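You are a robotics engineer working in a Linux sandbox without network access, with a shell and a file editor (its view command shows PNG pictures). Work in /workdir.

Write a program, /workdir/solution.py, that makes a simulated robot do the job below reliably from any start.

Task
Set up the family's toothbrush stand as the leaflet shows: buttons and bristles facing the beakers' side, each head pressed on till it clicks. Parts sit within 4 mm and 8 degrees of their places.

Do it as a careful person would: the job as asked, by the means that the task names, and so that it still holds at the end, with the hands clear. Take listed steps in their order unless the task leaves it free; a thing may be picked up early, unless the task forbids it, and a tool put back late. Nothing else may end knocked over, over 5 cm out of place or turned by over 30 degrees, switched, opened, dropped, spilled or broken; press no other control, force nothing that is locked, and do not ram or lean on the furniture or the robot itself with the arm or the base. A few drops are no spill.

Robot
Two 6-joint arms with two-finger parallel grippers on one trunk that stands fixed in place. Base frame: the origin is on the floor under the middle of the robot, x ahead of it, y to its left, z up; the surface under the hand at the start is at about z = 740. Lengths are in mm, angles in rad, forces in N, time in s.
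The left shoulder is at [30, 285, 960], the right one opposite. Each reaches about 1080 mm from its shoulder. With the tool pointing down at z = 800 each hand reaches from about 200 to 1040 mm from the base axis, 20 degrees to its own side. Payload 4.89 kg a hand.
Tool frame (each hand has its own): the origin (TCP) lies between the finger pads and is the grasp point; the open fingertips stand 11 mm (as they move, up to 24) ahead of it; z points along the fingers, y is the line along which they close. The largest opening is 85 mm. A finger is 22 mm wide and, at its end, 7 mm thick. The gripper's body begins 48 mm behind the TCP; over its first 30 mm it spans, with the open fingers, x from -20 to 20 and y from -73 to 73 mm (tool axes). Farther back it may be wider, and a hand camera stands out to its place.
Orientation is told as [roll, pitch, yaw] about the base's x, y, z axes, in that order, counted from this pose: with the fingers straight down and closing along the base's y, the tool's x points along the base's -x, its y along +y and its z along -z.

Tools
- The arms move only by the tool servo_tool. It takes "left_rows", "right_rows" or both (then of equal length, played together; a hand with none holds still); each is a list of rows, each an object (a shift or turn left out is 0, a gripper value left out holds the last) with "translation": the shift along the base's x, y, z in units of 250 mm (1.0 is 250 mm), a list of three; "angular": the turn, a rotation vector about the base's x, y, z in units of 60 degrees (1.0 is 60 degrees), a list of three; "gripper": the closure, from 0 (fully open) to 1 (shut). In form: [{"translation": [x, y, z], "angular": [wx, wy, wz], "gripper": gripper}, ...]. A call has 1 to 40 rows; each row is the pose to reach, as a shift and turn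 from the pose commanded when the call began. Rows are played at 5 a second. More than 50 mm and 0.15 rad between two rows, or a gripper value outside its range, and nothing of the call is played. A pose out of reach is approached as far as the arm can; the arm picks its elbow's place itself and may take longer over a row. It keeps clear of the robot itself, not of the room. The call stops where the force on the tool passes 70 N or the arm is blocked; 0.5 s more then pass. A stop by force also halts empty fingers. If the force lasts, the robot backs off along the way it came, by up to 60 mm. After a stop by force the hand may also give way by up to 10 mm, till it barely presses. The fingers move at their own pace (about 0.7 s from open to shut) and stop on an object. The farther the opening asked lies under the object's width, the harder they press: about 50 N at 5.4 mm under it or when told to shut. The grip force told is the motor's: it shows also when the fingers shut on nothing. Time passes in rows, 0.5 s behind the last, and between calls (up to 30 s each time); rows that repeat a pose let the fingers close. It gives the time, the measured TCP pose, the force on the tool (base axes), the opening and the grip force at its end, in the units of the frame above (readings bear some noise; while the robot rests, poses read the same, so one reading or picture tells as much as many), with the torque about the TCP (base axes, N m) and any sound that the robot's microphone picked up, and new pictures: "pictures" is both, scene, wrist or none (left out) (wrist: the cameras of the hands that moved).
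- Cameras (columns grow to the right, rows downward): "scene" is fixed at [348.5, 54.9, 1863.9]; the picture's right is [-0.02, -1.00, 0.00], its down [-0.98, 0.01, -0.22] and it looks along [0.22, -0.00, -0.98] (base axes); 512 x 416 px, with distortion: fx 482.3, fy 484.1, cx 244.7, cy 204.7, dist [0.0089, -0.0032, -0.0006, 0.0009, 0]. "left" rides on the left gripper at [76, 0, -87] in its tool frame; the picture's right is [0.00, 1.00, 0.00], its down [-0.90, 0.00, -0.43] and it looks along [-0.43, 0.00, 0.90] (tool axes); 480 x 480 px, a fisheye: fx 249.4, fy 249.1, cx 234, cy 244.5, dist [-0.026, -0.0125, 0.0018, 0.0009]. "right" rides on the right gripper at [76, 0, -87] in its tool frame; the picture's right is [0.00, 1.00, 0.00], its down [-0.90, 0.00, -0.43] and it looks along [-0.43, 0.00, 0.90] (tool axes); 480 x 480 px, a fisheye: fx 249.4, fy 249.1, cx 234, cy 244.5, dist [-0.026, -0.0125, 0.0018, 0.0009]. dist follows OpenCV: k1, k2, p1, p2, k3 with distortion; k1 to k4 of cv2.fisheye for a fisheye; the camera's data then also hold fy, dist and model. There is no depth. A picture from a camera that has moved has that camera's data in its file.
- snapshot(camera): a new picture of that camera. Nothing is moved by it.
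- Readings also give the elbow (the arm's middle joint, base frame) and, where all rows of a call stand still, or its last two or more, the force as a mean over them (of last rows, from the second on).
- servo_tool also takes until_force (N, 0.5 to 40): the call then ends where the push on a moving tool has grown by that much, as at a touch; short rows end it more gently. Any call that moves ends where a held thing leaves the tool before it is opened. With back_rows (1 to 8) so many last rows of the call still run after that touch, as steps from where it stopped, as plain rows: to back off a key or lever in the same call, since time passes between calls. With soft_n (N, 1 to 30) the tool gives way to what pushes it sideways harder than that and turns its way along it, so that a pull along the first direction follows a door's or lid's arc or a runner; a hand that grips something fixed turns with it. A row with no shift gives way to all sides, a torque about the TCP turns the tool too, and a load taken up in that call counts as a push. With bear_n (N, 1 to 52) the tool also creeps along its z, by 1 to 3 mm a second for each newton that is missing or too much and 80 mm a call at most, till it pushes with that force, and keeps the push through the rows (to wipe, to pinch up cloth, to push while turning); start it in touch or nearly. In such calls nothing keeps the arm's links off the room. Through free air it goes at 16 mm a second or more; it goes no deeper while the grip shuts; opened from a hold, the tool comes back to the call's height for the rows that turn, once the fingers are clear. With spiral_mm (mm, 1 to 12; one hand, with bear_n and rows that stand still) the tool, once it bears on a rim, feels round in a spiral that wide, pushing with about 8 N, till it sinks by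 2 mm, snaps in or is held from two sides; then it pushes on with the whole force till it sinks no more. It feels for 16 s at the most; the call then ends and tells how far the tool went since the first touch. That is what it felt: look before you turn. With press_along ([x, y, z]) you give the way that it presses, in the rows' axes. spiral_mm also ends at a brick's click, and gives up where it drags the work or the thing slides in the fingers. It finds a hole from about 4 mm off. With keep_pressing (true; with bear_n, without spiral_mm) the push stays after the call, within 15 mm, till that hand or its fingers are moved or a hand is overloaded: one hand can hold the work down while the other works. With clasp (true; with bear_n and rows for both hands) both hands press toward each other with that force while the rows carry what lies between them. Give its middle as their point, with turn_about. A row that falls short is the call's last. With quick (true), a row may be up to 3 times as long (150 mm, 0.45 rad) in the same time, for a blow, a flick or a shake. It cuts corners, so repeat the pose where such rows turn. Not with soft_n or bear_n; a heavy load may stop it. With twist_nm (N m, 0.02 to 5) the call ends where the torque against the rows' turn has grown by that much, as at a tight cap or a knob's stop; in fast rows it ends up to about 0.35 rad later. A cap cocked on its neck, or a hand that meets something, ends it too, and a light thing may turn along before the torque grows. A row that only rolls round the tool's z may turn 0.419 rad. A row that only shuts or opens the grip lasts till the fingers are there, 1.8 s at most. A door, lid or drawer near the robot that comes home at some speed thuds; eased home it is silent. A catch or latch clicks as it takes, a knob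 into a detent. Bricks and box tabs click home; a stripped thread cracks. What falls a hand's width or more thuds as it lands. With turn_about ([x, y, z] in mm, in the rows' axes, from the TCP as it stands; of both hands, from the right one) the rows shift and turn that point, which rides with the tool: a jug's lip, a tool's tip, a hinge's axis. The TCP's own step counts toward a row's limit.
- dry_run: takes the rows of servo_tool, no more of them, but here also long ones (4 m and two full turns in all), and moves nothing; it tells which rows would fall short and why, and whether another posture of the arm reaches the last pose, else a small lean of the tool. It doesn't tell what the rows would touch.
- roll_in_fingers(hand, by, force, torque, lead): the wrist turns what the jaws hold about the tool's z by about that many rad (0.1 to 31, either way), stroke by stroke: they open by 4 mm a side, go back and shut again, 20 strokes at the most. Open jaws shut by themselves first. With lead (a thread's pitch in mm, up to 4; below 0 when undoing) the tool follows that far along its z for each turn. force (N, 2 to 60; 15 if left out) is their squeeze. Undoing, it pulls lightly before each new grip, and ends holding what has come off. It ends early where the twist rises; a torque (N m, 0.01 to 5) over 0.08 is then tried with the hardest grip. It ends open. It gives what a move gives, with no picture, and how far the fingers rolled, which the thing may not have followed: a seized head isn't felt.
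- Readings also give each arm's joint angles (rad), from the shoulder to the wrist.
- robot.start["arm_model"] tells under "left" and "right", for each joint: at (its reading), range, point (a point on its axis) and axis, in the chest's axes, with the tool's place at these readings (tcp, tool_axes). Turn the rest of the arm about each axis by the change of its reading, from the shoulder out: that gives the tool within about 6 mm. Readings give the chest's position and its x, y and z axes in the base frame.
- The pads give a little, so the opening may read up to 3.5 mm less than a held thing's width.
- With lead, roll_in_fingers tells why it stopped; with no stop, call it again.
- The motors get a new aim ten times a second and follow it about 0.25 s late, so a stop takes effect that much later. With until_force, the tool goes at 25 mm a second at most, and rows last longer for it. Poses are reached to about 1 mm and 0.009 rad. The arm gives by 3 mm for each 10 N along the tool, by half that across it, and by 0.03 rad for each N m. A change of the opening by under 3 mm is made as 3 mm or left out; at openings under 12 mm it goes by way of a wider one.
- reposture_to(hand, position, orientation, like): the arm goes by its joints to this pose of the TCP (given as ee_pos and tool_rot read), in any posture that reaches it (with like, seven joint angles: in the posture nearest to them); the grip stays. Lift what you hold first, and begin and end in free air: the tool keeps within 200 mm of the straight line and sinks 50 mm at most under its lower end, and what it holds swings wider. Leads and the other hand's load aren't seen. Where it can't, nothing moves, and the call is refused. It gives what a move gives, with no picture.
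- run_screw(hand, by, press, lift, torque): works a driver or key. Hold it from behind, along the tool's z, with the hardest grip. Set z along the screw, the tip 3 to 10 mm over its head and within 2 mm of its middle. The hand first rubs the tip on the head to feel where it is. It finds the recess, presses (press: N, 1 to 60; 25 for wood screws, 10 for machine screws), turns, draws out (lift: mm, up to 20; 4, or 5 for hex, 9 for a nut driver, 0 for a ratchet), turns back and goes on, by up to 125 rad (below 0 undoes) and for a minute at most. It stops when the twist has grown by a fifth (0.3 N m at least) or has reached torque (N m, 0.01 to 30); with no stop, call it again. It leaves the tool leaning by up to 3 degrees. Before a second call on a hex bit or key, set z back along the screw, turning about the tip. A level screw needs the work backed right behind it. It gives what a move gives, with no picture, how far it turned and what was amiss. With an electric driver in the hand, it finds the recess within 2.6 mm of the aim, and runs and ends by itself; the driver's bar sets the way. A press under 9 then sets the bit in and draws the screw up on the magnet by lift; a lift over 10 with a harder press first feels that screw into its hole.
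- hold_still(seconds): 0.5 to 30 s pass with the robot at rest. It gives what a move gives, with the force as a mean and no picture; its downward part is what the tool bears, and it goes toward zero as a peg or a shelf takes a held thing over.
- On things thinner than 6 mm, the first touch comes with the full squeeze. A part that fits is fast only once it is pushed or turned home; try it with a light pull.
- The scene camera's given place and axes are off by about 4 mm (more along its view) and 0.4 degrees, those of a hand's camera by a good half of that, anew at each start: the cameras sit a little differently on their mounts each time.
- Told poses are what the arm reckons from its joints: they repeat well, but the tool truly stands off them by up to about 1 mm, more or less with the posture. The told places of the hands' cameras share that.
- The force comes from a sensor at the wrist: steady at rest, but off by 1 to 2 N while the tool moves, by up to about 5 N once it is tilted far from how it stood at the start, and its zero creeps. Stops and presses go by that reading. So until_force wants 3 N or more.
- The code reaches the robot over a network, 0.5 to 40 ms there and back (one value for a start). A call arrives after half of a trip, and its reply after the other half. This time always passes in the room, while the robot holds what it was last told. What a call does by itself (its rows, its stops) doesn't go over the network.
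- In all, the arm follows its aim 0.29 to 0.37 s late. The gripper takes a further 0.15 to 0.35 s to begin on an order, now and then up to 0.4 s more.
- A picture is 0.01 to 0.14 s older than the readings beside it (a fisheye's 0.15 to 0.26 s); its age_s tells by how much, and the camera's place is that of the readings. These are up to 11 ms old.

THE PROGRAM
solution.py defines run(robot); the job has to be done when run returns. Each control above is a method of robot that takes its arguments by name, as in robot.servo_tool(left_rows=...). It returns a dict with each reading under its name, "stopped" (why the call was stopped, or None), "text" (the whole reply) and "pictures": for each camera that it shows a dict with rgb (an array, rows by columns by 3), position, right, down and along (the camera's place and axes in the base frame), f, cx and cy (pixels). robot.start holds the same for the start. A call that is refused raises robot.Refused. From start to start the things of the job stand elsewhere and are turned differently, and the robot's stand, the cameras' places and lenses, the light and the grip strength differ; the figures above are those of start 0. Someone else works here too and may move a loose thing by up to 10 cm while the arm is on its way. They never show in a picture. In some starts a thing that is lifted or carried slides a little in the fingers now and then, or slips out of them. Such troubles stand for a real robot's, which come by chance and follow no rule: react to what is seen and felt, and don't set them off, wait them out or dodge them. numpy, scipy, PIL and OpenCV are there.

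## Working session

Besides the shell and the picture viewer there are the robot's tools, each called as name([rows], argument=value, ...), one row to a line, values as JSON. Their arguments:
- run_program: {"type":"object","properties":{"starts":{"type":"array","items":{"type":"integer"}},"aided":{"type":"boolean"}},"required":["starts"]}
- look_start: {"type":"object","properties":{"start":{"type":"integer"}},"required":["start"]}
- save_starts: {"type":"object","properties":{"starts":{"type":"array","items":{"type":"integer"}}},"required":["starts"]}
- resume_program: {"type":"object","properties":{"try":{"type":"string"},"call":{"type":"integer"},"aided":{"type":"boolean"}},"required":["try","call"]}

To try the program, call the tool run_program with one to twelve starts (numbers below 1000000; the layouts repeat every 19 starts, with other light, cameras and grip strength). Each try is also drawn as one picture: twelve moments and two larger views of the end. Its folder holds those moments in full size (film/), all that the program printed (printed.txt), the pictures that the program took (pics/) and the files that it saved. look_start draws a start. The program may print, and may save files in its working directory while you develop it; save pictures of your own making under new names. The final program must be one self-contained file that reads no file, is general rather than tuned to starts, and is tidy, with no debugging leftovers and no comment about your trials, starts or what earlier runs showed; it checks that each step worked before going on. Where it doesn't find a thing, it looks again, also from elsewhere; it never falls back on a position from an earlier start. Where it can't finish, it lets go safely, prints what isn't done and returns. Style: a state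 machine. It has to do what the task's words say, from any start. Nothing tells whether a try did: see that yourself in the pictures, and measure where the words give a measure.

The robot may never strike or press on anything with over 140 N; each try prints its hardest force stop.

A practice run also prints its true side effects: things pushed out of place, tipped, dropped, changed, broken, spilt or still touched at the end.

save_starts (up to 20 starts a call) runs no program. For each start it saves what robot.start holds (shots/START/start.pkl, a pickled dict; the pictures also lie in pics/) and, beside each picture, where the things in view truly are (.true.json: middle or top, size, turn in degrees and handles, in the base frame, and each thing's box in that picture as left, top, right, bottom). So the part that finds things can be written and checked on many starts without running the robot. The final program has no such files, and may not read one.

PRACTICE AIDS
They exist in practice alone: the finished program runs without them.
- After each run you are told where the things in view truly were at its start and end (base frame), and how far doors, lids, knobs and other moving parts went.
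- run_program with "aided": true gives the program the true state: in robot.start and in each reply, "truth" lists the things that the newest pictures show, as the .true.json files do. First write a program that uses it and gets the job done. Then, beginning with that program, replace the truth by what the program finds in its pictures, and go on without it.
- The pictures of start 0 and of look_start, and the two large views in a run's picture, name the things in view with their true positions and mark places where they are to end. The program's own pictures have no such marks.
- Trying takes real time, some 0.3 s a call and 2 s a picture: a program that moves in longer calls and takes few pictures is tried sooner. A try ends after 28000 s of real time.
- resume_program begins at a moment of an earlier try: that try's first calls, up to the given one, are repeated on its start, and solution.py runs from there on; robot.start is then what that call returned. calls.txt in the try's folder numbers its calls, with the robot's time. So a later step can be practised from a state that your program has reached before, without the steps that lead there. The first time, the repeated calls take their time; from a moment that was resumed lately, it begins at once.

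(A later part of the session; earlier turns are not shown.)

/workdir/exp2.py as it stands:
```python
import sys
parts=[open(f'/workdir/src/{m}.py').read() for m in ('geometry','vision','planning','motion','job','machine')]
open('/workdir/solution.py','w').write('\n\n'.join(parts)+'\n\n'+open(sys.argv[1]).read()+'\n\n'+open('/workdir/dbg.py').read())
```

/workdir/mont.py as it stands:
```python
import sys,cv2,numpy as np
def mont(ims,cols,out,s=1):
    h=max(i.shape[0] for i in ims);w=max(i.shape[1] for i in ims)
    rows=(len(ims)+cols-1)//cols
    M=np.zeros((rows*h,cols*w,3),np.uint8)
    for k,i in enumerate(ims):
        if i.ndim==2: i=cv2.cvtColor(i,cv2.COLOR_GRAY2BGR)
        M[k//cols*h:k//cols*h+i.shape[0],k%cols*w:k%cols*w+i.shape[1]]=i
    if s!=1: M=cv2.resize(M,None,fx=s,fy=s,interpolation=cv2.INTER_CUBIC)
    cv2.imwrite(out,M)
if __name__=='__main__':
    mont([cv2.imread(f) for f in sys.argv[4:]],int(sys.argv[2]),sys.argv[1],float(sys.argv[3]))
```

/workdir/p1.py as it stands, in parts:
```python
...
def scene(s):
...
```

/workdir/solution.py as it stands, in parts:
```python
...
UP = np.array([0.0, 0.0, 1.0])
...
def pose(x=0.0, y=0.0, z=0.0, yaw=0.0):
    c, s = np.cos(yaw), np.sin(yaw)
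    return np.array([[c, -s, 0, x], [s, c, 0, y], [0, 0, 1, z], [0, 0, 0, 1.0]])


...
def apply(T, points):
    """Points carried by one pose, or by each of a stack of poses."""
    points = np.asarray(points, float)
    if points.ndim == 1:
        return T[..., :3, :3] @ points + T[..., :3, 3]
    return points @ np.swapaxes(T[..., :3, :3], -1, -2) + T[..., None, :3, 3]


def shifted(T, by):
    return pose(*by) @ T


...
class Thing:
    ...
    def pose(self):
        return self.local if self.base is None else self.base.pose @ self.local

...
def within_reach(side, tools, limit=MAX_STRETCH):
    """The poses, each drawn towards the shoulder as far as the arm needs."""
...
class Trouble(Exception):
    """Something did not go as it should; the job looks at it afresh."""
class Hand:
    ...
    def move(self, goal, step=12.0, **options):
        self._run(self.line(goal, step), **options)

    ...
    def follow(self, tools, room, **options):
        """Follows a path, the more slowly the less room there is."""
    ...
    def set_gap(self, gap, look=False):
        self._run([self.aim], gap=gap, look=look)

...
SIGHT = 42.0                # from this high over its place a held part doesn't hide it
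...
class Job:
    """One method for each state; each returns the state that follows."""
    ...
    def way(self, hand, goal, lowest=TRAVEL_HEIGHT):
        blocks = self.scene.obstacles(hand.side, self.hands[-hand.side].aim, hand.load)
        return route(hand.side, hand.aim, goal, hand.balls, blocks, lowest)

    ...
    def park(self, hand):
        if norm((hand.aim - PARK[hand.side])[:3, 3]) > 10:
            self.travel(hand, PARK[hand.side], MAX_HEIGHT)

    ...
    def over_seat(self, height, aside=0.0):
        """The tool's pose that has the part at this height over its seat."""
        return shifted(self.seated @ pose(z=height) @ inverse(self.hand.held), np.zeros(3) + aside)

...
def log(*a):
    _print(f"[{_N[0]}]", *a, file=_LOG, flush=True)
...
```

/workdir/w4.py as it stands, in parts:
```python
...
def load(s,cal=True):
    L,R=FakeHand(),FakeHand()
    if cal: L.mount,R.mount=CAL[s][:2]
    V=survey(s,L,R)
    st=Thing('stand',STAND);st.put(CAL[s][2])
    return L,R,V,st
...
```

```bash
cd /workdir && sed -n 300,580p src/vision.py
```

```text
        rows, offsets, expected = [], [], 0
        for view in views:
            points, slopes, offset, found = measure_edges(stand, nudge(T, total) @ T, view, blocks, radius)
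            rows.append(np.c_[motion_rows(points, slopes, T), -motion_rows(points, slopes, view.camera),
                              np.ones(len(points))][found])
            offsets.append(offset[found] - total[12])
            expected += len(points)
        rows, offsets = np.vstack(rows), np.concatenate(offsets)
        step = robust_step(rows, offsets, spread, total, max(0.4, radius / 5))
        total += step
        hand.mount = nudge(mount, total[6:]) @ mount
    on_edge = int(np.sum(np.abs(offsets - rows @ step) < 0.9))
    return Fit(nudge(T, total) @ T, on_edge / max(expected, 1), on_edge)


# ---------------------------------------------------------------- looking for a thing

def probes(thing):
    """Points (colour, inside, outside) that should, and should not, show each of the thing's colours."""
    shape = thing.shape
    groups = {}
    for colour, piece in thing.pieces:
        rings = np.concatenate([np.linspace(a, b, int(norm(b.mean(0) - a.mean(0)) / 14) + 2)[:-1] + (b - a) / 50
                                for a, b in zip(piece, piece[1:])] + [piece[-1:]])[:, ::4]
        if shape in (STAND, RACK):
            half = piece[-1].max(0)
            grid = np.array(list(itertools.product(np.linspace(-1, 1, 21), np.linspace(-1, 1, 7 if shape is STAND else 2))))
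            inside = np.c_[grid * (half[:2] - 6), np.full(len(grid), half[2])]
            rim = np.linspace(-1, 1, 9)
            rim = np.array([(a, b) for side in (1, -1) for t in rim for a, b in ((side, t), (t, side))])
            inside = np.vstack([inside, np.c_[rim * (half[:2] - 6), np.full(len(rim), half[2])]])
            outside = np.c_[rim * (half[:2] + 10), np.full(len(rim), half[2] / 2)]
            for _, frame, size in shape.marks:
                inside = inside[(np.abs(inside[:, :2] - frame[:2, 3]) > np.add(size[:2], 2)).any(1)]
                if 14 < size[0] < 30:
                    outside = np.vstack([outside, apply(frame, np.c_[outline(*size, 8) / 2, np.zeros(8)])])
        else:
            middle = piece.mean((0, 1))
            inside = (middle + (rings - middle) * 0.75).reshape(-1, 3)
            outside = (rings + 7 * unit(rings - rings.mean(1, keepdims=True))).reshape(-1, 3)
        groups.setdefault(colour, []).append((inside, outside))
    return [(colour, *map(np.vstack, zip(*group))) for colour, group in groups.items()]


def support(thing, poses, views, blocks=()):
    """For each pose: how well the pictures bear it out (about 0.5 where right), and in how many views' worth."""
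    poses = np.asarray(poses)
    groups = probes(thing)
    score, amount = np.zeros(len(poses)), np.zeros(len(poses))
    for colour, inside, outside in groups:
        points = apply(poses, np.vstack([inside, outside]))
        sums = np.zeros((2, 2, len(poses)))
        for view in views:
            pixels = view.project(points)
            seen = view.is_open(pixels) & ~hidden_by(blocks, view.eye, points)
            for k, values in enumerate((seen * view.shows(colour, pixels), seen)):
                sums[k] += values[:, :len(inside)].mean(1), values[:, len(inside):].mean(1)
        means = sums[0] / (sums[1] + 0.05)
        score += (means[0] - means[1]) / len(groups)
        amount += sums[1, 0] / len(groups)
    return score, amount


def grid_round(T, middle, reach, count, turns):
    """Poses near T on the table: shifted on a grid and turned about the upright through the middle."""
    x, y, _ = apply(T, middle)
    steps = np.linspace(-reach, reach, count)
    return np.array([pose(x + dx, y + dy, 0, a) @ pose(-x, -y) @ T for dx in steps for dy in steps for a in turns])


def front_votes(thing, poses, views, blocks):
    """For each pose of a handle or a head: how well the pictures show its button or its bristles there."""
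    if thing.shape is HEAD:
        spots = [apply(FACE, [x, y, z]) for x, y in outline(4, 4, 4, 4) for z in (6, 10)]
    else:
        spots = [apply(frame, [0, y * size[1], 0]) for _, frame, size in HANDLE.marks for y in (-0.6, 0, 0.6)]
    poses = np.asarray(poses)
    points = apply(poses, spots)
    votes = np.zeros(len(poses))
    for view in views:
        facing = -np.sum(unit(view.eye - points[:, 0]) * poses[:, :3, 1], 1)
        weights = view.sees(points, blocks) * (200 / norm(view.eye - points)) ** 2
        if thing.shape is HEAD:
            votes += (weights * view.shows("bristle", view.project(points))).mean(1)
        else:
            rgb = view.sample(view.rgb, view.project(points)) / view.grey
            whiteness = ramp(rgb.min(-1), 1.1, 1.6) * ramp(rgb.min(-1) / (rgb.max(-1) + 1e-3), 0.55, 0.75)
            votes += (weights * (whiteness - 0.04)).mean(1) * ramp(facing, 0.15, 0.5)
    return votes


def face_forward(thing, T, views, blocks):
    """Turns a handle or a head about its axis till its front lies where the pictures show it."""
    poses = np.array([T @ pose(yaw=a) for a in np.arange(0, 360, 5) * DEG])
    votes = front_votes(thing, poses, views, blocks)
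    return poses[sum(np.roll(votes, k) * (4 - abs(k)) for k in range(-3, 4)).argmax()]


def opening_votes(thing, T, views, blocks):
    """From -1 to 1: how much the pictures show a cover or the hood to be open at its foot rather than at its top."""
    half, t = thing.shape.corners.max(0), np.linspace(-1, 1, 9)
    votes = []
    for view in views:
        cues = []
        for z, outward in ((0, -T[:3, 2]), (half[2], T[:3, 2])):
            facing = unit(view.eye - apply(T, UP * z)) @ outward
            points = apply(T, [[(x, y, z) for s in (1, -1) for a in t
                                for x, y in ((s * (half[0] - inset), a * (half[1] - 4)), (a * (half[0] - 4), s * (half[1] - inset)))]
                               for inset in ((0.3, 0.9, 1.5, 2.8, 3.5) if thing.shape is COVER else (5, 10, 15))])
            rgb = view.sample(view.rgb, view.project(points)) / view.grey
            if view.sees(points, blocks).mean() < 0.7 or (facing if thing.shape is COVER else abs(facing)) < 0.25:
                cues.append(np.nan)
            elif thing.shape is COVER:      # an open end has a rim that is brighter than the inside
                light = np.log(rgb[..., :2].sum(-1) + 0.05)
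                cues.append(np.mean(light[:3].max(0) - light[3:].mean(0)) / 0.1 - 1)
            else:                           # through an open end one wall tints the table, elsewhere two do
                cues.append(np.median(rgb @ [1.5, -0.5, -1]) / 0.06)
        if np.isfinite(cues).any() if thing.shape is COVER else np.isfinite(cues).all():
            votes.append(np.clip(np.subtract(*np.nan_to_num(cues)), -1, 1))
    return np.mean(votes) if votes else 0.0


def lie_of(thing, T, views, blocks, floor):
    """Of all the ways in which a thing found near T can lie on that level, the one that close views bear out best."""
    shape = thing.shape

    def rated(start, spread, penalty):
        result = fit(thing, fit(thing, start, views, blocks, spread, 10).pose, views, blocks, spread, 3)
        merit = result.closeness + support(thing, [result.pose], views, blocks)[0][0] / 3 - penalty
        if shape in (COVER, HOOD):
            merit += 0.08 * opening_votes(thing, result.pose, views, blocks)
        elif shape in (HANDLE, HEAD):
            merit += 0.15 * np.tanh(front_votes(thing, [result.pose], views, blocks)[0])
        return merit, result

    x, y, _ = apply(T, shape.middle)
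    options = []
    for rest, quarter in itertools.product([np.eye(4)] + shape.rests, range(4)):
        start = pose(x, y, floor, heading_of(T) + quarter * np.pi / 2) @ shifted(rest, -apply(rest, shape.middle) * [1, 1, 0])
        for reach in (8 + 0.12 * shape.height, 7, 3):
            poses = grid_round(start, shape.middle, reach, 5, np.array([0, -1, 1]) * min(1.5 * reach, 12) * DEG)
            start = poses[support(thing, poses, views, blocks)[0].argmax()]
        options.append(rated(start, (8, 8, 0.1, 1e-3, 1e-3, 0.3), 0))
    options.sort(key=lambda option: -option[0])
    options += [rated(result.pose, (5, 5, 8, 0.15, 0.15, 0.15), 0.12) for _, result in options[:6]]     # propped up
    options.sort(key=lambda option: -option[0])
    log("  lies", thing.name, [(round(m, 2), round(r.closeness, 2), round(tilt_of(r.pose) / DEG)) for m, r in options[:4]])  # dbg
    return options[0][1]


def search(thing, views, blocks, allowed, rests=(np.eye(4),)):
    """The best fit of the thing on the table, starting from the pictures' blobs of its colour, or None."""
    shape = thing.shape
    colour, piece = max(thing.pieces, key=lambda entry: entry[0] != "pale")
    middle = piece.mean((0, 1))
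    size = np.sort(np.ptp(piece.reshape(-1, 3), axis=0))
    guesses = []
    for rest in rests:
        upright = abs(rest[2, 2]) > 0.9
        period = 2 * np.pi / (max(shape.symmetry, 1) if upright else 1)
        turns = [0.0] if upright and shape in (RING, BEAKER, HANDLE) else np.arange(0, period, 15 * DEG)
        lift = apply(rest, middle)
        spots = []
        for view in views:
            _, _, stats, centres = cv2.connectedComponentsWithStats((view.map(colour) & view.open) >> 7)
            found = view.on_level(centres[1:], TABLE + lift[2])
            area = stats[1:, cv2.CC_STAT_AREA] * (norm(found - view.eye) / view.focal[0]) ** 2
            keep = (area > 0.15 * size[0] * size[1]) & (area < 3 * size[1] * size[2]) & allowed(found)
            spots += list(found[keep & ~hidden_by(blocks, view.eye, found)])
        for _, spot in {tuple(np.round(s[:2] / 6)): s for s in spots}.items():
            poses = np.array([pose(spot[0], spot[1], TABLE, a) @ pose(-lift[0], -lift[1]) @ rest for a in turns])
            score, _ = support(thing, poses, views)
            guesses.append((score.max(), poses[score.argmax()], len(turns) > 1))
    best = (0.0, None)
    tried = []
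    for _, T, turnable in sorted(guesses, key=lambda guess: -guess[0]):
        spot = apply(T, shape.middle)
        if len(tried) >= 3 + len(rests) or any(norm(spot - s) < 20 and abs(T[2, 3] - z) < 0.5 for s, z in tried):
            continue
        tried.append((spot, T[2, 3]))
        for reach in [r for r in (36, 14) if r < 0.2 * size[2]] + [8, 3]:
            poses = grid_round(T, middle, reach, 5, np.array([-1, 0, 1]) * min(reach, 10) * 0.6 * DEG if turnable else [0])
            T = poses[support(thing, poses, views, blocks)[0].argmax()]
        variants = [T, T @ pose(yaw=np.pi)] if shape is STAND else [T]
        if shape is COVER and T[2, 2] > 0.9:
            variants = [T @ pose(yaw=a * DEG) for a in (0, 45, 90, 135)]
        if shape is HANDLE and T[2, 2] > 0.9:
            variants = [face_forward(thing, fit(thing, T @ pose(yaw=a), views, blocks, (8, 8, *[1e-5] * 4), 4).pose,
                                     views, blocks) for a in (0, 90 * DEG)]
        for start in variants:
            result = fit(thing, start, views, blocks, reach=4)
            (score,), (amount,) = support(thing, [result.pose], views, blocks)
            merit = score / 3 + result.closeness
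            if score > 0.22 and amount > 0.45 and result.share > 0.35 and merit > best[0]:
                best = merit, result
    return best[1]


# ---------------------------------------------------------------- the room

CELL = 4.0
CELLS = np.stack(np.meshgrid(np.arange(200, 1420, CELL), np.arange(-900, 900, CELL), [TABLE], indexing="ij"), -1)[:, :, 0]


def from_above(views, colour, height=0.0, blocks=()):
    """A level over the table: how much each cell is of the colour, on average over the views that see it."""
    cells = CELLS + UP * height
    seen = np.array([view.sees(cells, blocks) for view in views])
    shown = np.array([view.shows(colour, view.project(cells)) for view in views]) * seen
    return (shown.sum(0) + 0.05) / (seen.sum(0) + 0.1)


def best_match(image, pattern, reach, yaws):
    """The pose on the table at which the image best fits pattern(x, y), a weight for each spot."""
    steps = np.arange(-reach, reach + 1, CELL)
    grid = np.stack(np.meshgrid(steps, steps, indexing="ij"), -1)
    matches = []
    for yaw in yaws:
        local = grid @ pose(yaw=yaw)[:2, :2]
        weights = pattern(local[..., 0], local[..., 1]).astype(np.float32)
        score = cv2.filter2D(image.astype(np.float32), -1, weights, borderType=cv2.BORDER_CONSTANT)
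        cell = np.unravel_index(score.argmax(), score.shape)
        matches.append((score[cell] / np.abs(weights).sum(), pose(*CELLS[cell], yaw)))
    return max(matches, key=lambda match: match[0])


def table_pattern(x, y):
    beyond = np.maximum(np.abs(x) - TABLE_HALF[0], np.abs(y) - TABLE_HALF[1])
    return -np.clip(beyond / CELL, -1, 1) * (np.abs(beyond) < 24)


def leaflet_pattern(x, y):
    beyond = np.maximum(np.abs(x) - 210, -y)
    return np.clip(beyond / CELL, -1, 1) * (beyond < 30) * (y < 70) * np.where(beyond < 0, 0.5, 1)


class Room:
    """The table with the walls and the shelf round it, the leaflet, and whatever else stands on the table."""

    def __init__(self, views):
        self.bare = from_above(views, "table") - 0.5
        self.sureness, self.table = best_match(self.bare, table_pattern, 720, np.arange(-8, 8.1, 0.5) * DEG)
        depth, width = TABLE_HALF
        self.walls = [block(100, 2000, -TABLE, 2000, 0, self.table @ pose(x=depth + 100)),
                      block(2000, 100, -TABLE, 2000, 0, self.table @ pose(y=-width - WALL_GAP - 100)),
                      block(SHELF_DEPTH, 2000, SHELF_HEIGHT, 2000, 0, self.table @ pose(x=depth))]
        self.leaflet = Thing("leaflet", LEAFLET)
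        self.clutter = []

    def on_table(self, points, margin=5.0):
        return (np.abs(apply(inverse(self.table), points)[..., :2]) < TABLE_HALF - margin).all(-1)

    def find_leaflet(self, views, blocks):
        image = self.bare * self.on_table(CELLS) * (block_distance(blocks, CELLS) > 15)
        score, T = best_match(image, leaflet_pattern, 280, np.arange(-135, -44, 1.5) * DEG)
        if score > 0.2:
            self.leaflet.put(fit(self.leaflet, T, views, blocks, (8, 8, 1e-3, 1e-5, 1e-5, 0.03)).pose)

    def find_clutter(self, views, blocks):
        """Puts a tall block over each bright patch that hides the table and is none of the known things."""
        bright = (from_above(views, "bright", 70, self.blocks) > 0.5) & (self.bare < -0.1)
        patches = bright & self.on_table(CELLS, 30) & (block_distance(blocks, CELLS) > 25)
        count, labels = cv2.connectedComponents(cv2.dilate(patches.astype(np.uint8), np.ones((5, 5), np.uint8)))
        for label in range(1, count):
            cells = CELLS[(labels == label) & patches]
            if len(cells) * CELL ** 2 > 500:
                (x, y), size, angle = cv2.minAreaRect(cells[:, :2].astype(np.float32))
                self.clutter.append(block(*(np.array(size) / 2 + 35), 0, 200, 20, pose(x, y, TABLE, angle * DEG)))

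    @property
    def blocks(self):
        return self.clutter + (self.leaflet.blocks() if self.leaflet.found else [])
```

```bash
cd /workdir && cat dev.py w2.py w7.py p1.py; cat lg.sh
```

```text
"""load the src modules into one namespace for offline tests"""
import json,glob,pickle,time,sys,os
log=print
for _m in ('geometry','vision','planning','motion','job','machine'):
    if os.path.exists(f'/workdir/src/{_m}.py'): exec(compile(open(f'/workdir/src/{_m}.py').read(),f'src/{_m}.py','exec'))
from mont import mont
from tr import truth
np.set_printoptions(precision=2,suppress=True,linewidth=200)
class FakeHand:
    def __init__(s,gap=85): s.gap=gap;s.mount=CAMERA_MOUNT.copy()
def pic(f):
    f=f.replace('.png','');p=json.load(open(f+'.json'));p['rgb']=cv2.imread(f+'.png')[...,::-1].copy();return p
def view(f,hand,gap=85):
    hand.gap=gap;v=View(pic(f),hand);v.raw=cv2.imread(f.replace('.png','')+'.png');v.file=f;return v
def overlay(v,items,s=4,crop=None,blocks=(),reach=2,size=60):
    """items: (thing,T); green = edge found within .9px, red = not"""
    im=cv2.resize(v.raw,None,fx=s,fy=s,interpolation=cv2.INTER_CUBIC)
    for t,T in items:
        P,_,off,ok=measure_edges(t,T,v,blocks,reach)
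        for q,o,k in zip(v.project(P),off,ok):
            cv2.circle(im,tuple(np.round((q+.5)*s-.5).astype(int).tolist()),1,(0,255,0) if k and abs(o)<.9 else (0,0,255),-1)
    if crop is not None:
        c=np.clip(v.project(np.array(crop,float)),size,480-size).astype(int);im=im[(c[1]-size)*s:(c[1]+size)*s,(c[0]-size)*s:(c[0]+size)*s]
    return im
def sdir(s): return f'runs/{"010" if s<12 else "011"}_start{s}'
from w1 import *
allowed=lambda p:(p[...,0]>350)&(p[...,0]<1100)&(np.abs(p[...,1])<700)
def setup(s,verbose=False):
    L,R=FakeHand(),FakeHand()
    V=survey(s,L,R)
    st=Thing('stand',STAND)
    st.put(search(st,V,[],allowed)[0].pose)
    d=sdir(s);res=[]
    C=[]
    for h,n in ((L,'left'),(R,'right')):
        fs=[f for f in sorted(glob.glob(d+f'/pics/0*_{n}.png')) if 6<int(os.path.basename(f)[:3])][:2]
        cv=[view(f,h) for f in fs];C+=cv
        f=calibrate(h,st,cv+[v for v in V if v.hand is h],[]);res.append(f)
        e=inverse(CAMERA_MOUNT)@h.mount
        if verbose:print(s,n,f.pose[:2,3],round(np.degrees(yaw_of(f.pose)),2),round(f.share,2),f.count,e[:3,3],np.degrees(Rotation.from_matrix(e[:3,:3]).as_rotvec()))
    st.put(res[0].pose)
    return L,R,V,C,st
if __name__=='__main__':
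  for s in range(19):
    t0=time.time();setup(s,True)
    tt=[t for t in truth(s) if 'stand' in t['name']][0];print('   truth',tt['centre'],tt['yaw'],round(time.time()-t0,1))
from w4 import *
def make():
    return ([Thing('rack',RACK)]+[Thing(c+' toothbrush',HANDLE,c) for c in SOCKETS]+[Thing(c+' rinsing',BEAKER,c) for c in BEAKER_HOLES]+[Thing('tube',TUBE),Thing('hood',HOOD)]
      +[Thing('cover',COVER) for _ in range(3)]+[Thing(c+' marker',RING,c) for c in SOCKETS])
def findall(s,verbose=True):
    L,R,V,st=load(s)
    room=Room(V);room.find_leaflet(V,st.blocks())
    known=[st];out=[];TT=truth(s);t0=time.time()
    for t in make():
        blocks=room.blocks+[b for k in known for b in k.blocks()]
        r=search(t,V,blocks,lambda p:room.on_table(p)&(block_distance(blocks,p)>3))
        if r is None: out.append(t.name+' NONE');continue
        f,m=r;t.put(f.pose);known.append(t)
        c=[x for x in TT if t.name in x['name']]
        if c:
            x=min(c,key=lambda x:norm(np.array(x['centre'][:2])-f.pose[:2,3]))
            e=norm(np.array(x['centre'][:2])-f.pose[:2,3]);a=np.degrees(wrap(yaw_of(f.pose)-np.radians(x["yaw"]),2*np.pi/t.shape.symmetry)) if t.shape.symmetry else 0
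            out.append(f"{t.name[:1]}{t.name.split()[-1][:2]} {e:.0f}/{a:.0f} {f.share:.2f} {3*(m-f.closeness):.2f}"+(' !!' if e>4 or abs(a)>8 else ''))
        else: out.append(f"{t.name[:4]} ? {f.share:.2f} {3*(m-f.closeness):.2f}")
    room.find_clutter(V,room.blocks+[b for k in known for b in k.blocks()])
    if verbose:print(s,' | '.join(o for o in out if verbose>1 or '!!' in o or 'NONE' in o),round(time.time()-t0,1),[(apply(inverse(room.table),T[:3,3])[:2].round(),z[:2].round()) for T,z in room.clutter])
    return L,R,V,room,known
if __name__=='__main__':
    for s in map(int,sys.argv[1:]): findall(s)
from dev import *
W=pickle.load(open('worlds.pkl','rb'))
class R0: pass
def scene(s):
    sc=Scene();w=W[s];r=R0();r.table,r.walls,r.blocks=w['table'],w['walls'],w['blocks'];r.on_table=lambda p,m=5:Room.on_table(r,p,m);sc.room=r
    key={'toothbrush':HANDLE,'rinsing':BEAKER,'tube':TUBE,'hood':HOOD,'cover':COVER,'marker':RING,'head':HEAD}
    for n,c,T in w['things']:
        if n=='stand': sc.stand.put(T)
        elif n=='rack': sc.rack.put(T)
        else:
            p=[p for p in sc.parts if not p.found and p.shape is key[n.split()[-1]] and p.colour==c][0];p.put(T,sc.rack if n=='head' else None)
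    return sc
def desc(p):
    G=p.grasp;t=np.degrees(np.arctan2(-(G[2,0]),-G[2,2]))
    return f"{'L' if p.side>0 else 'R'}{GRIPS[p.thing.shape].index(p.grip)}{'%+.0f'%t if abs(t)>1 else ''}({p.cost:.1f})"
if __name__=='__main__':
  for s in map(int,sys.argv[1:]):
    sc=scene(s);o=[];t0=time.time()
    for st in sc.steps:
        txt=''
        for k in range(3):
            st2,p=sc.choose(st)
            if p is None: txt+=' NONE!!';th=sc.candidates(st)[0];th.put(st.goal,st.base);st.thing=th;break
            txt+=desc(p);p.thing.put(st2.goal@pose(yaw=p.spin),st2.base)
            if st2 is st: st.thing=p.thing;break
            txt+='>>'
        o.append(st.thing.name.split()[-1][:2]+':'+txt)
    print(s,' '.join(o),round(time.time()-t0,1),flush=True)
#!/bin/bash
# lg.sh run from to [grep-v pattern]
awk -v a=$2 -v b=$3 '{n=substr($1,2,length($1)-2)+0; if(n>=a&&n<=b) print}' runs/$1/log.txt | grep -vE "found \[|trim|${4:-zzzz}" | cut -c1-150
```

```bash
cd /workdir && cat > e3.py <<'EOF'
# practice only: lets go of some parts in mid-carry, to exercise the recovery
_carry = Job.carry
def _dropping_carry(self):
    if not hasattr(self, "_drops"):
        self._rng = np.random.default_rng(int(abs(self.scene.stand.pose[0, 3] * 1000)))
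        groups = [range(0, 3), range(3, 6), list(range(6, 9)) + [12, 13], range(9, 12), [14], [15, 16], [17]]
        pick = self._rng.choice(len(groups), N_DROPS, replace=False)
        self._drops = [self.scene.steps[self._rng.choice(list(groups[k]))] for k in pick]
        log("DROPS", [s.name for s in self._drops])
    if self.step in self._drops:
        self._drops.remove(self.step)
        hand, step = self.hand, self.step
        self.park(self.hands[-hand.side])
        goal = within_reach(hand.side, self.over_seat(max(step.hover + 4, step.entry + SIGHT))[None])[0]
        tools, room = self.way(hand, goal, 0)
        k = max(2, int(len(tools) * self._rng.uniform(0.1, 0.4)))
        hand.follow(tools[:k], room[:k])
        gap = hand.gap
        log("DROP", hand.load.name, apply(hand.pose @ hand.held, hand.load.shape.middle))
        hand.set_gap(min(gap + 20, 85))
        hand.move(shifted(hand.aim, UP * 0.1), 6)
        hand.set_gap(max(gap - 4, 0))
        raise Trouble("the hand has lost its load (practice)")
    return _carry(self)
Job.carry = _dropping_carry
N_DROPS = 3
EOF
python exp2.py e3.py && python -c "compile(open('solution.py').read(),'s','exec')" && cat w1.py w4.py | head -60
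```

```text
from dev import *
def survey(s,L,R):
    d=sdir(s)
    fs=[f for f in sorted(glob.glob(d+'/pics/00[0-7]_*.png')) if 'scene' not in f]
    fs=[f for f in fs if int(os.path.basename(f)[:3])<=6]
    return [view(f,L if 'left' in f else R) for f in fs]
if __name__=='__main__':
  for s in range(19):
    L,R=FakeHand(),FakeHand()
    t0=time.time()
    V=survey(s,L,R)
    t1=time.time()
    allowed=lambda p:(p[...,0]>350)&(p[...,0]<1100)&(np.abs(p[...,1])<700)
    st=Thing('stand',STAND)
    r=search(st,V,[],allowed)
    tt=[t for t in truth(s) if 'stand' in t['name']][0]
    if r is None: print(s,len(V),'none');continue
    f,m=r
    print(s,len(V),f.pose[:2,3]-tt['centre'][:2],round(np.degrees(wrap(yaw_of(f.pose)-np.radians(tt['yaw']))),2),round(f.share,2),f.count,round(m,2),round(t1-t0,1),round(time.time()-t1,1))
from w1 import *
CAL=pickle.load(open('cal.pkl','rb'))
def load(s,cal=True):
    L,R=FakeHand(),FakeHand()
    if cal: L.mount,R.mount=CAL[s][:2]
    V=survey(s,L,R)
    st=Thing('stand',STAND);st.put(CAL[s][2])
    return L,R,V,st
def ortho(v,img,step=4):
    X,Y=np.meshgrid(np.arange(1400,250,-step),np.arange(900,-900,-step),indexing='ij')
    P=np.stack([X,Y,np.full(X.shape,TABLE)],-1).astype(float)
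    px=v.project(P);return v.sample(img,px),v.sample(v.open,px)>.99
if __name__=='__main__':
    ims=[]
    for s in (0,2,4,7,13,15):
        L,R,V,st=load(s)
        a=[ortho(v,v.map('table')) for v in V]
        n=sum(o for _,o in a);k=sum(m*o for m,o in a)
        mx=np.max([m*o for m,o in a],0)
        im=np.dstack([k/(n+1e-3),mx,(n>0)*mx*0+(n==0)*.5]);ims.append((im*255).astype(np.uint8))
    mont(ims,3,'v/a.png',1.3)
```

```bash
cd /workdir && (time python p1.py 0 1 2 3 4 5 6 7 8 9 > /tmp/p1a.txt 2>&1 & time python p1.py 10 11 12 13 14 15 16 17 18 > /tmp/p1b.txt 2>&1; wait); cat /tmp/p1a.txt /tmp/p1b.txt | sed 's/([0-7]\.[0-9])//g' | cut -c1-260
```

```text
0 ha:L0 ha:L0+20 ha:L0+20 ri:L0 ri:L0 ri:L0+20 he:L0 he:L0 he:L0 co:L0 co:L0 co:L0 he:L0+10 he:L0+10 ho:L0 be:L0+20 be:L0+10 tu:L0 7.9
1 ha:L1 ha:R0+20 ha:L1+20 ri:R0 ri:L0 ri:R0 he:R0 he:R0 he:R0 co:L0 co:L0 co:L0 he:R0 he:R0 ho:R0 be:L0+10 be:L0+10 tu:L0 6.7
2 ha:L0+10 ha:L0+20 ha:L0+20 ri:R0+20 ri:L0 ri:L0 he:L0+20 he:L0 he:L0 co:L1+10 co:L0 co:L0 he:R0 he:R0 ho:R0 be:L0+10 be:L0+10 tu:L0 5.9
3 ha:L0 ha:L0+20 ha:L0+20 ri:L0 ri:R0 ri:L0+30 he:R0+10 he:R0 he:R0 co:L0 co:L0 co:L0 he:R0 he:R0 ho:R0 be:L0+10 be:L0+10 tu:R0 5.9
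4 ha:L0 ha:L0+20 ha:L0+20 ri:L0 ri:L0 ri:L0 he:L0 he:L0 he:L0 co:L0 co:L0 co:L0 he:L0 he:L0 ho:L0 be:R0+10 be:R0+10 tu:L0 9.3
5 ha:L0 ha:L0+20 ha:L1+20 ri:L0 ri:L0 ri:R0 he:R0 he:R0 he:R0 co:L0 co:L0 co:L0 he:L1 he:L1 ho:R0+20 be:R0+10 be:L0+10 tu:L0 7.8
6 ha:L0 ha:L0+20 ha:L0+20 ri:L0 ri:R0 ri:R0 he:R0 he:R0 he:R0 co:L0 co:L0 co:L0 he:R0 he:R0 ho:R0 be:L0+10 be:L0+10 tu:R0 6.2
7 ha:L0 ha:L0+20 ha:L0+20 ri:L0 ri:R0 ri:R0 he:L0+10 he:R1 he:R0 co:L0 co:L0 co:L1 he:R0 he:R0 ho:L0 be:L0+10 be:R0+10 tu:L0 7.7
8 ha:L0 ha:L0+20 ha:L0+20 ri:R0 ri:R0 ri:R0 he:L0 he:L0 he:R0 co:L0 co:L0 co:L0 he:R0-10 he:R0-10 ho:R0+20 be:L0+10 be:L0+10 tu:L0 6.6
9 ha:L0 ha:L0+20 ha:L0+20 ri:R0 ri:R0 ri:R0 he:L0 he:R0 he:R0 co:L0 co:L0 co:L0 he:L0 he:R0 ho:L0 be:L0+10 be:L0+10 tu:R0 6.6
10 ha:L0 ha:L0+20 ha:L0+20 ri:L0 ri:L0 ri:L0 he:L0 he:L0 he:R0 co:L0 co:L0 co:L0 he:L0 he:R0 ho:R0 be:L0+10 be:L0+10 tu:R0 6.6
11 ha:L0 ha:L0+20 ha:L0+20 ri:L0 ri:L0 ri:L0 he:L0 he:L0 he:L0 co:L0 co:L0 co:L0 he:L0 he:L0 ho:L0 be:L0+10 be:L0+10 tu:L0 7.9
12 ha:L0+10 ha:L0+20 ha:L0+20 ri:R0 ri:R0 ri:R0 he:R0 he:R0 he:L0 co:L0 co:L0 co:L0 he:L0 he:L0 ho:R0 be:L0+10 be:L0+10 tu:R0 7.7
13 ha:L0 ha:L0+20 ha:R0+40 ri:R0+20 ri:R0-20>>L0 ri:L0+10 he:L0+10 he:L0+20 he:R0+50(8.6) co:L0 co:L0 co:L1+10 he:R0+30 he:R0+40(9.0) ho:R1+40 be:L0+10 be:L0+10 tu: NONE!! 14.8
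14 ha:L1 ha:L0+20 ha:L0+20 ri:L0 ri:R0 ri:L0 he:R0 he:R0 he:R0 co:L0 co:L0 co:L1+10 he:L0 he:L0 ho:R0+10 be:L0+10 be:L0+10 tu:L0+10 7.4
15 ha:L0+20 ha:L0+20 ha:L0+20 ri:L0+10 ri:R0+10 ri:R0 he:R0+20 he:R0+10 he:R0 co:L0 co:L0 co:L0+10 he:R0 he:R0 ho:R0+10 be:L0+10 be:L0+10 tu:R0+20 5.7
16 ha:L0 ha:L0+20 ha:L0+20 ri:L0 ri:R0 ri:L0+30 he:L0+10 he:R0 he:R0 co:L0 co:L0 co:L0 he:R0 he:R0 ho:R0 be:L0+10 be:L0+10 tu:R0 7.2
17 ha:L0 ha:L0+20 ha:L0+20 ri:L0 ri:R0 ri:L0 he:L0 he:L0 he:R0 co:L0 co:L0 co:L0 he:L0 he:L0 ho:L0 be:L0+10 be:L0+10 tu:L0 8.9
18 ha:L0 ha:L0+20 ha:L0+20 ri:L0 ri:R0 ri:L0 he:L0 he:L0 he:R0 co:L0 co:L0 co:L0 he:R0 he:R0 ho:R0 be:L0+10 be:L0+10 tu:L0 6.2
real	1m10.961s
user	1m8.657s
sys	0m2.198s

real	1m12.873s
user	2m18.497s
sys	0m4.577s
```

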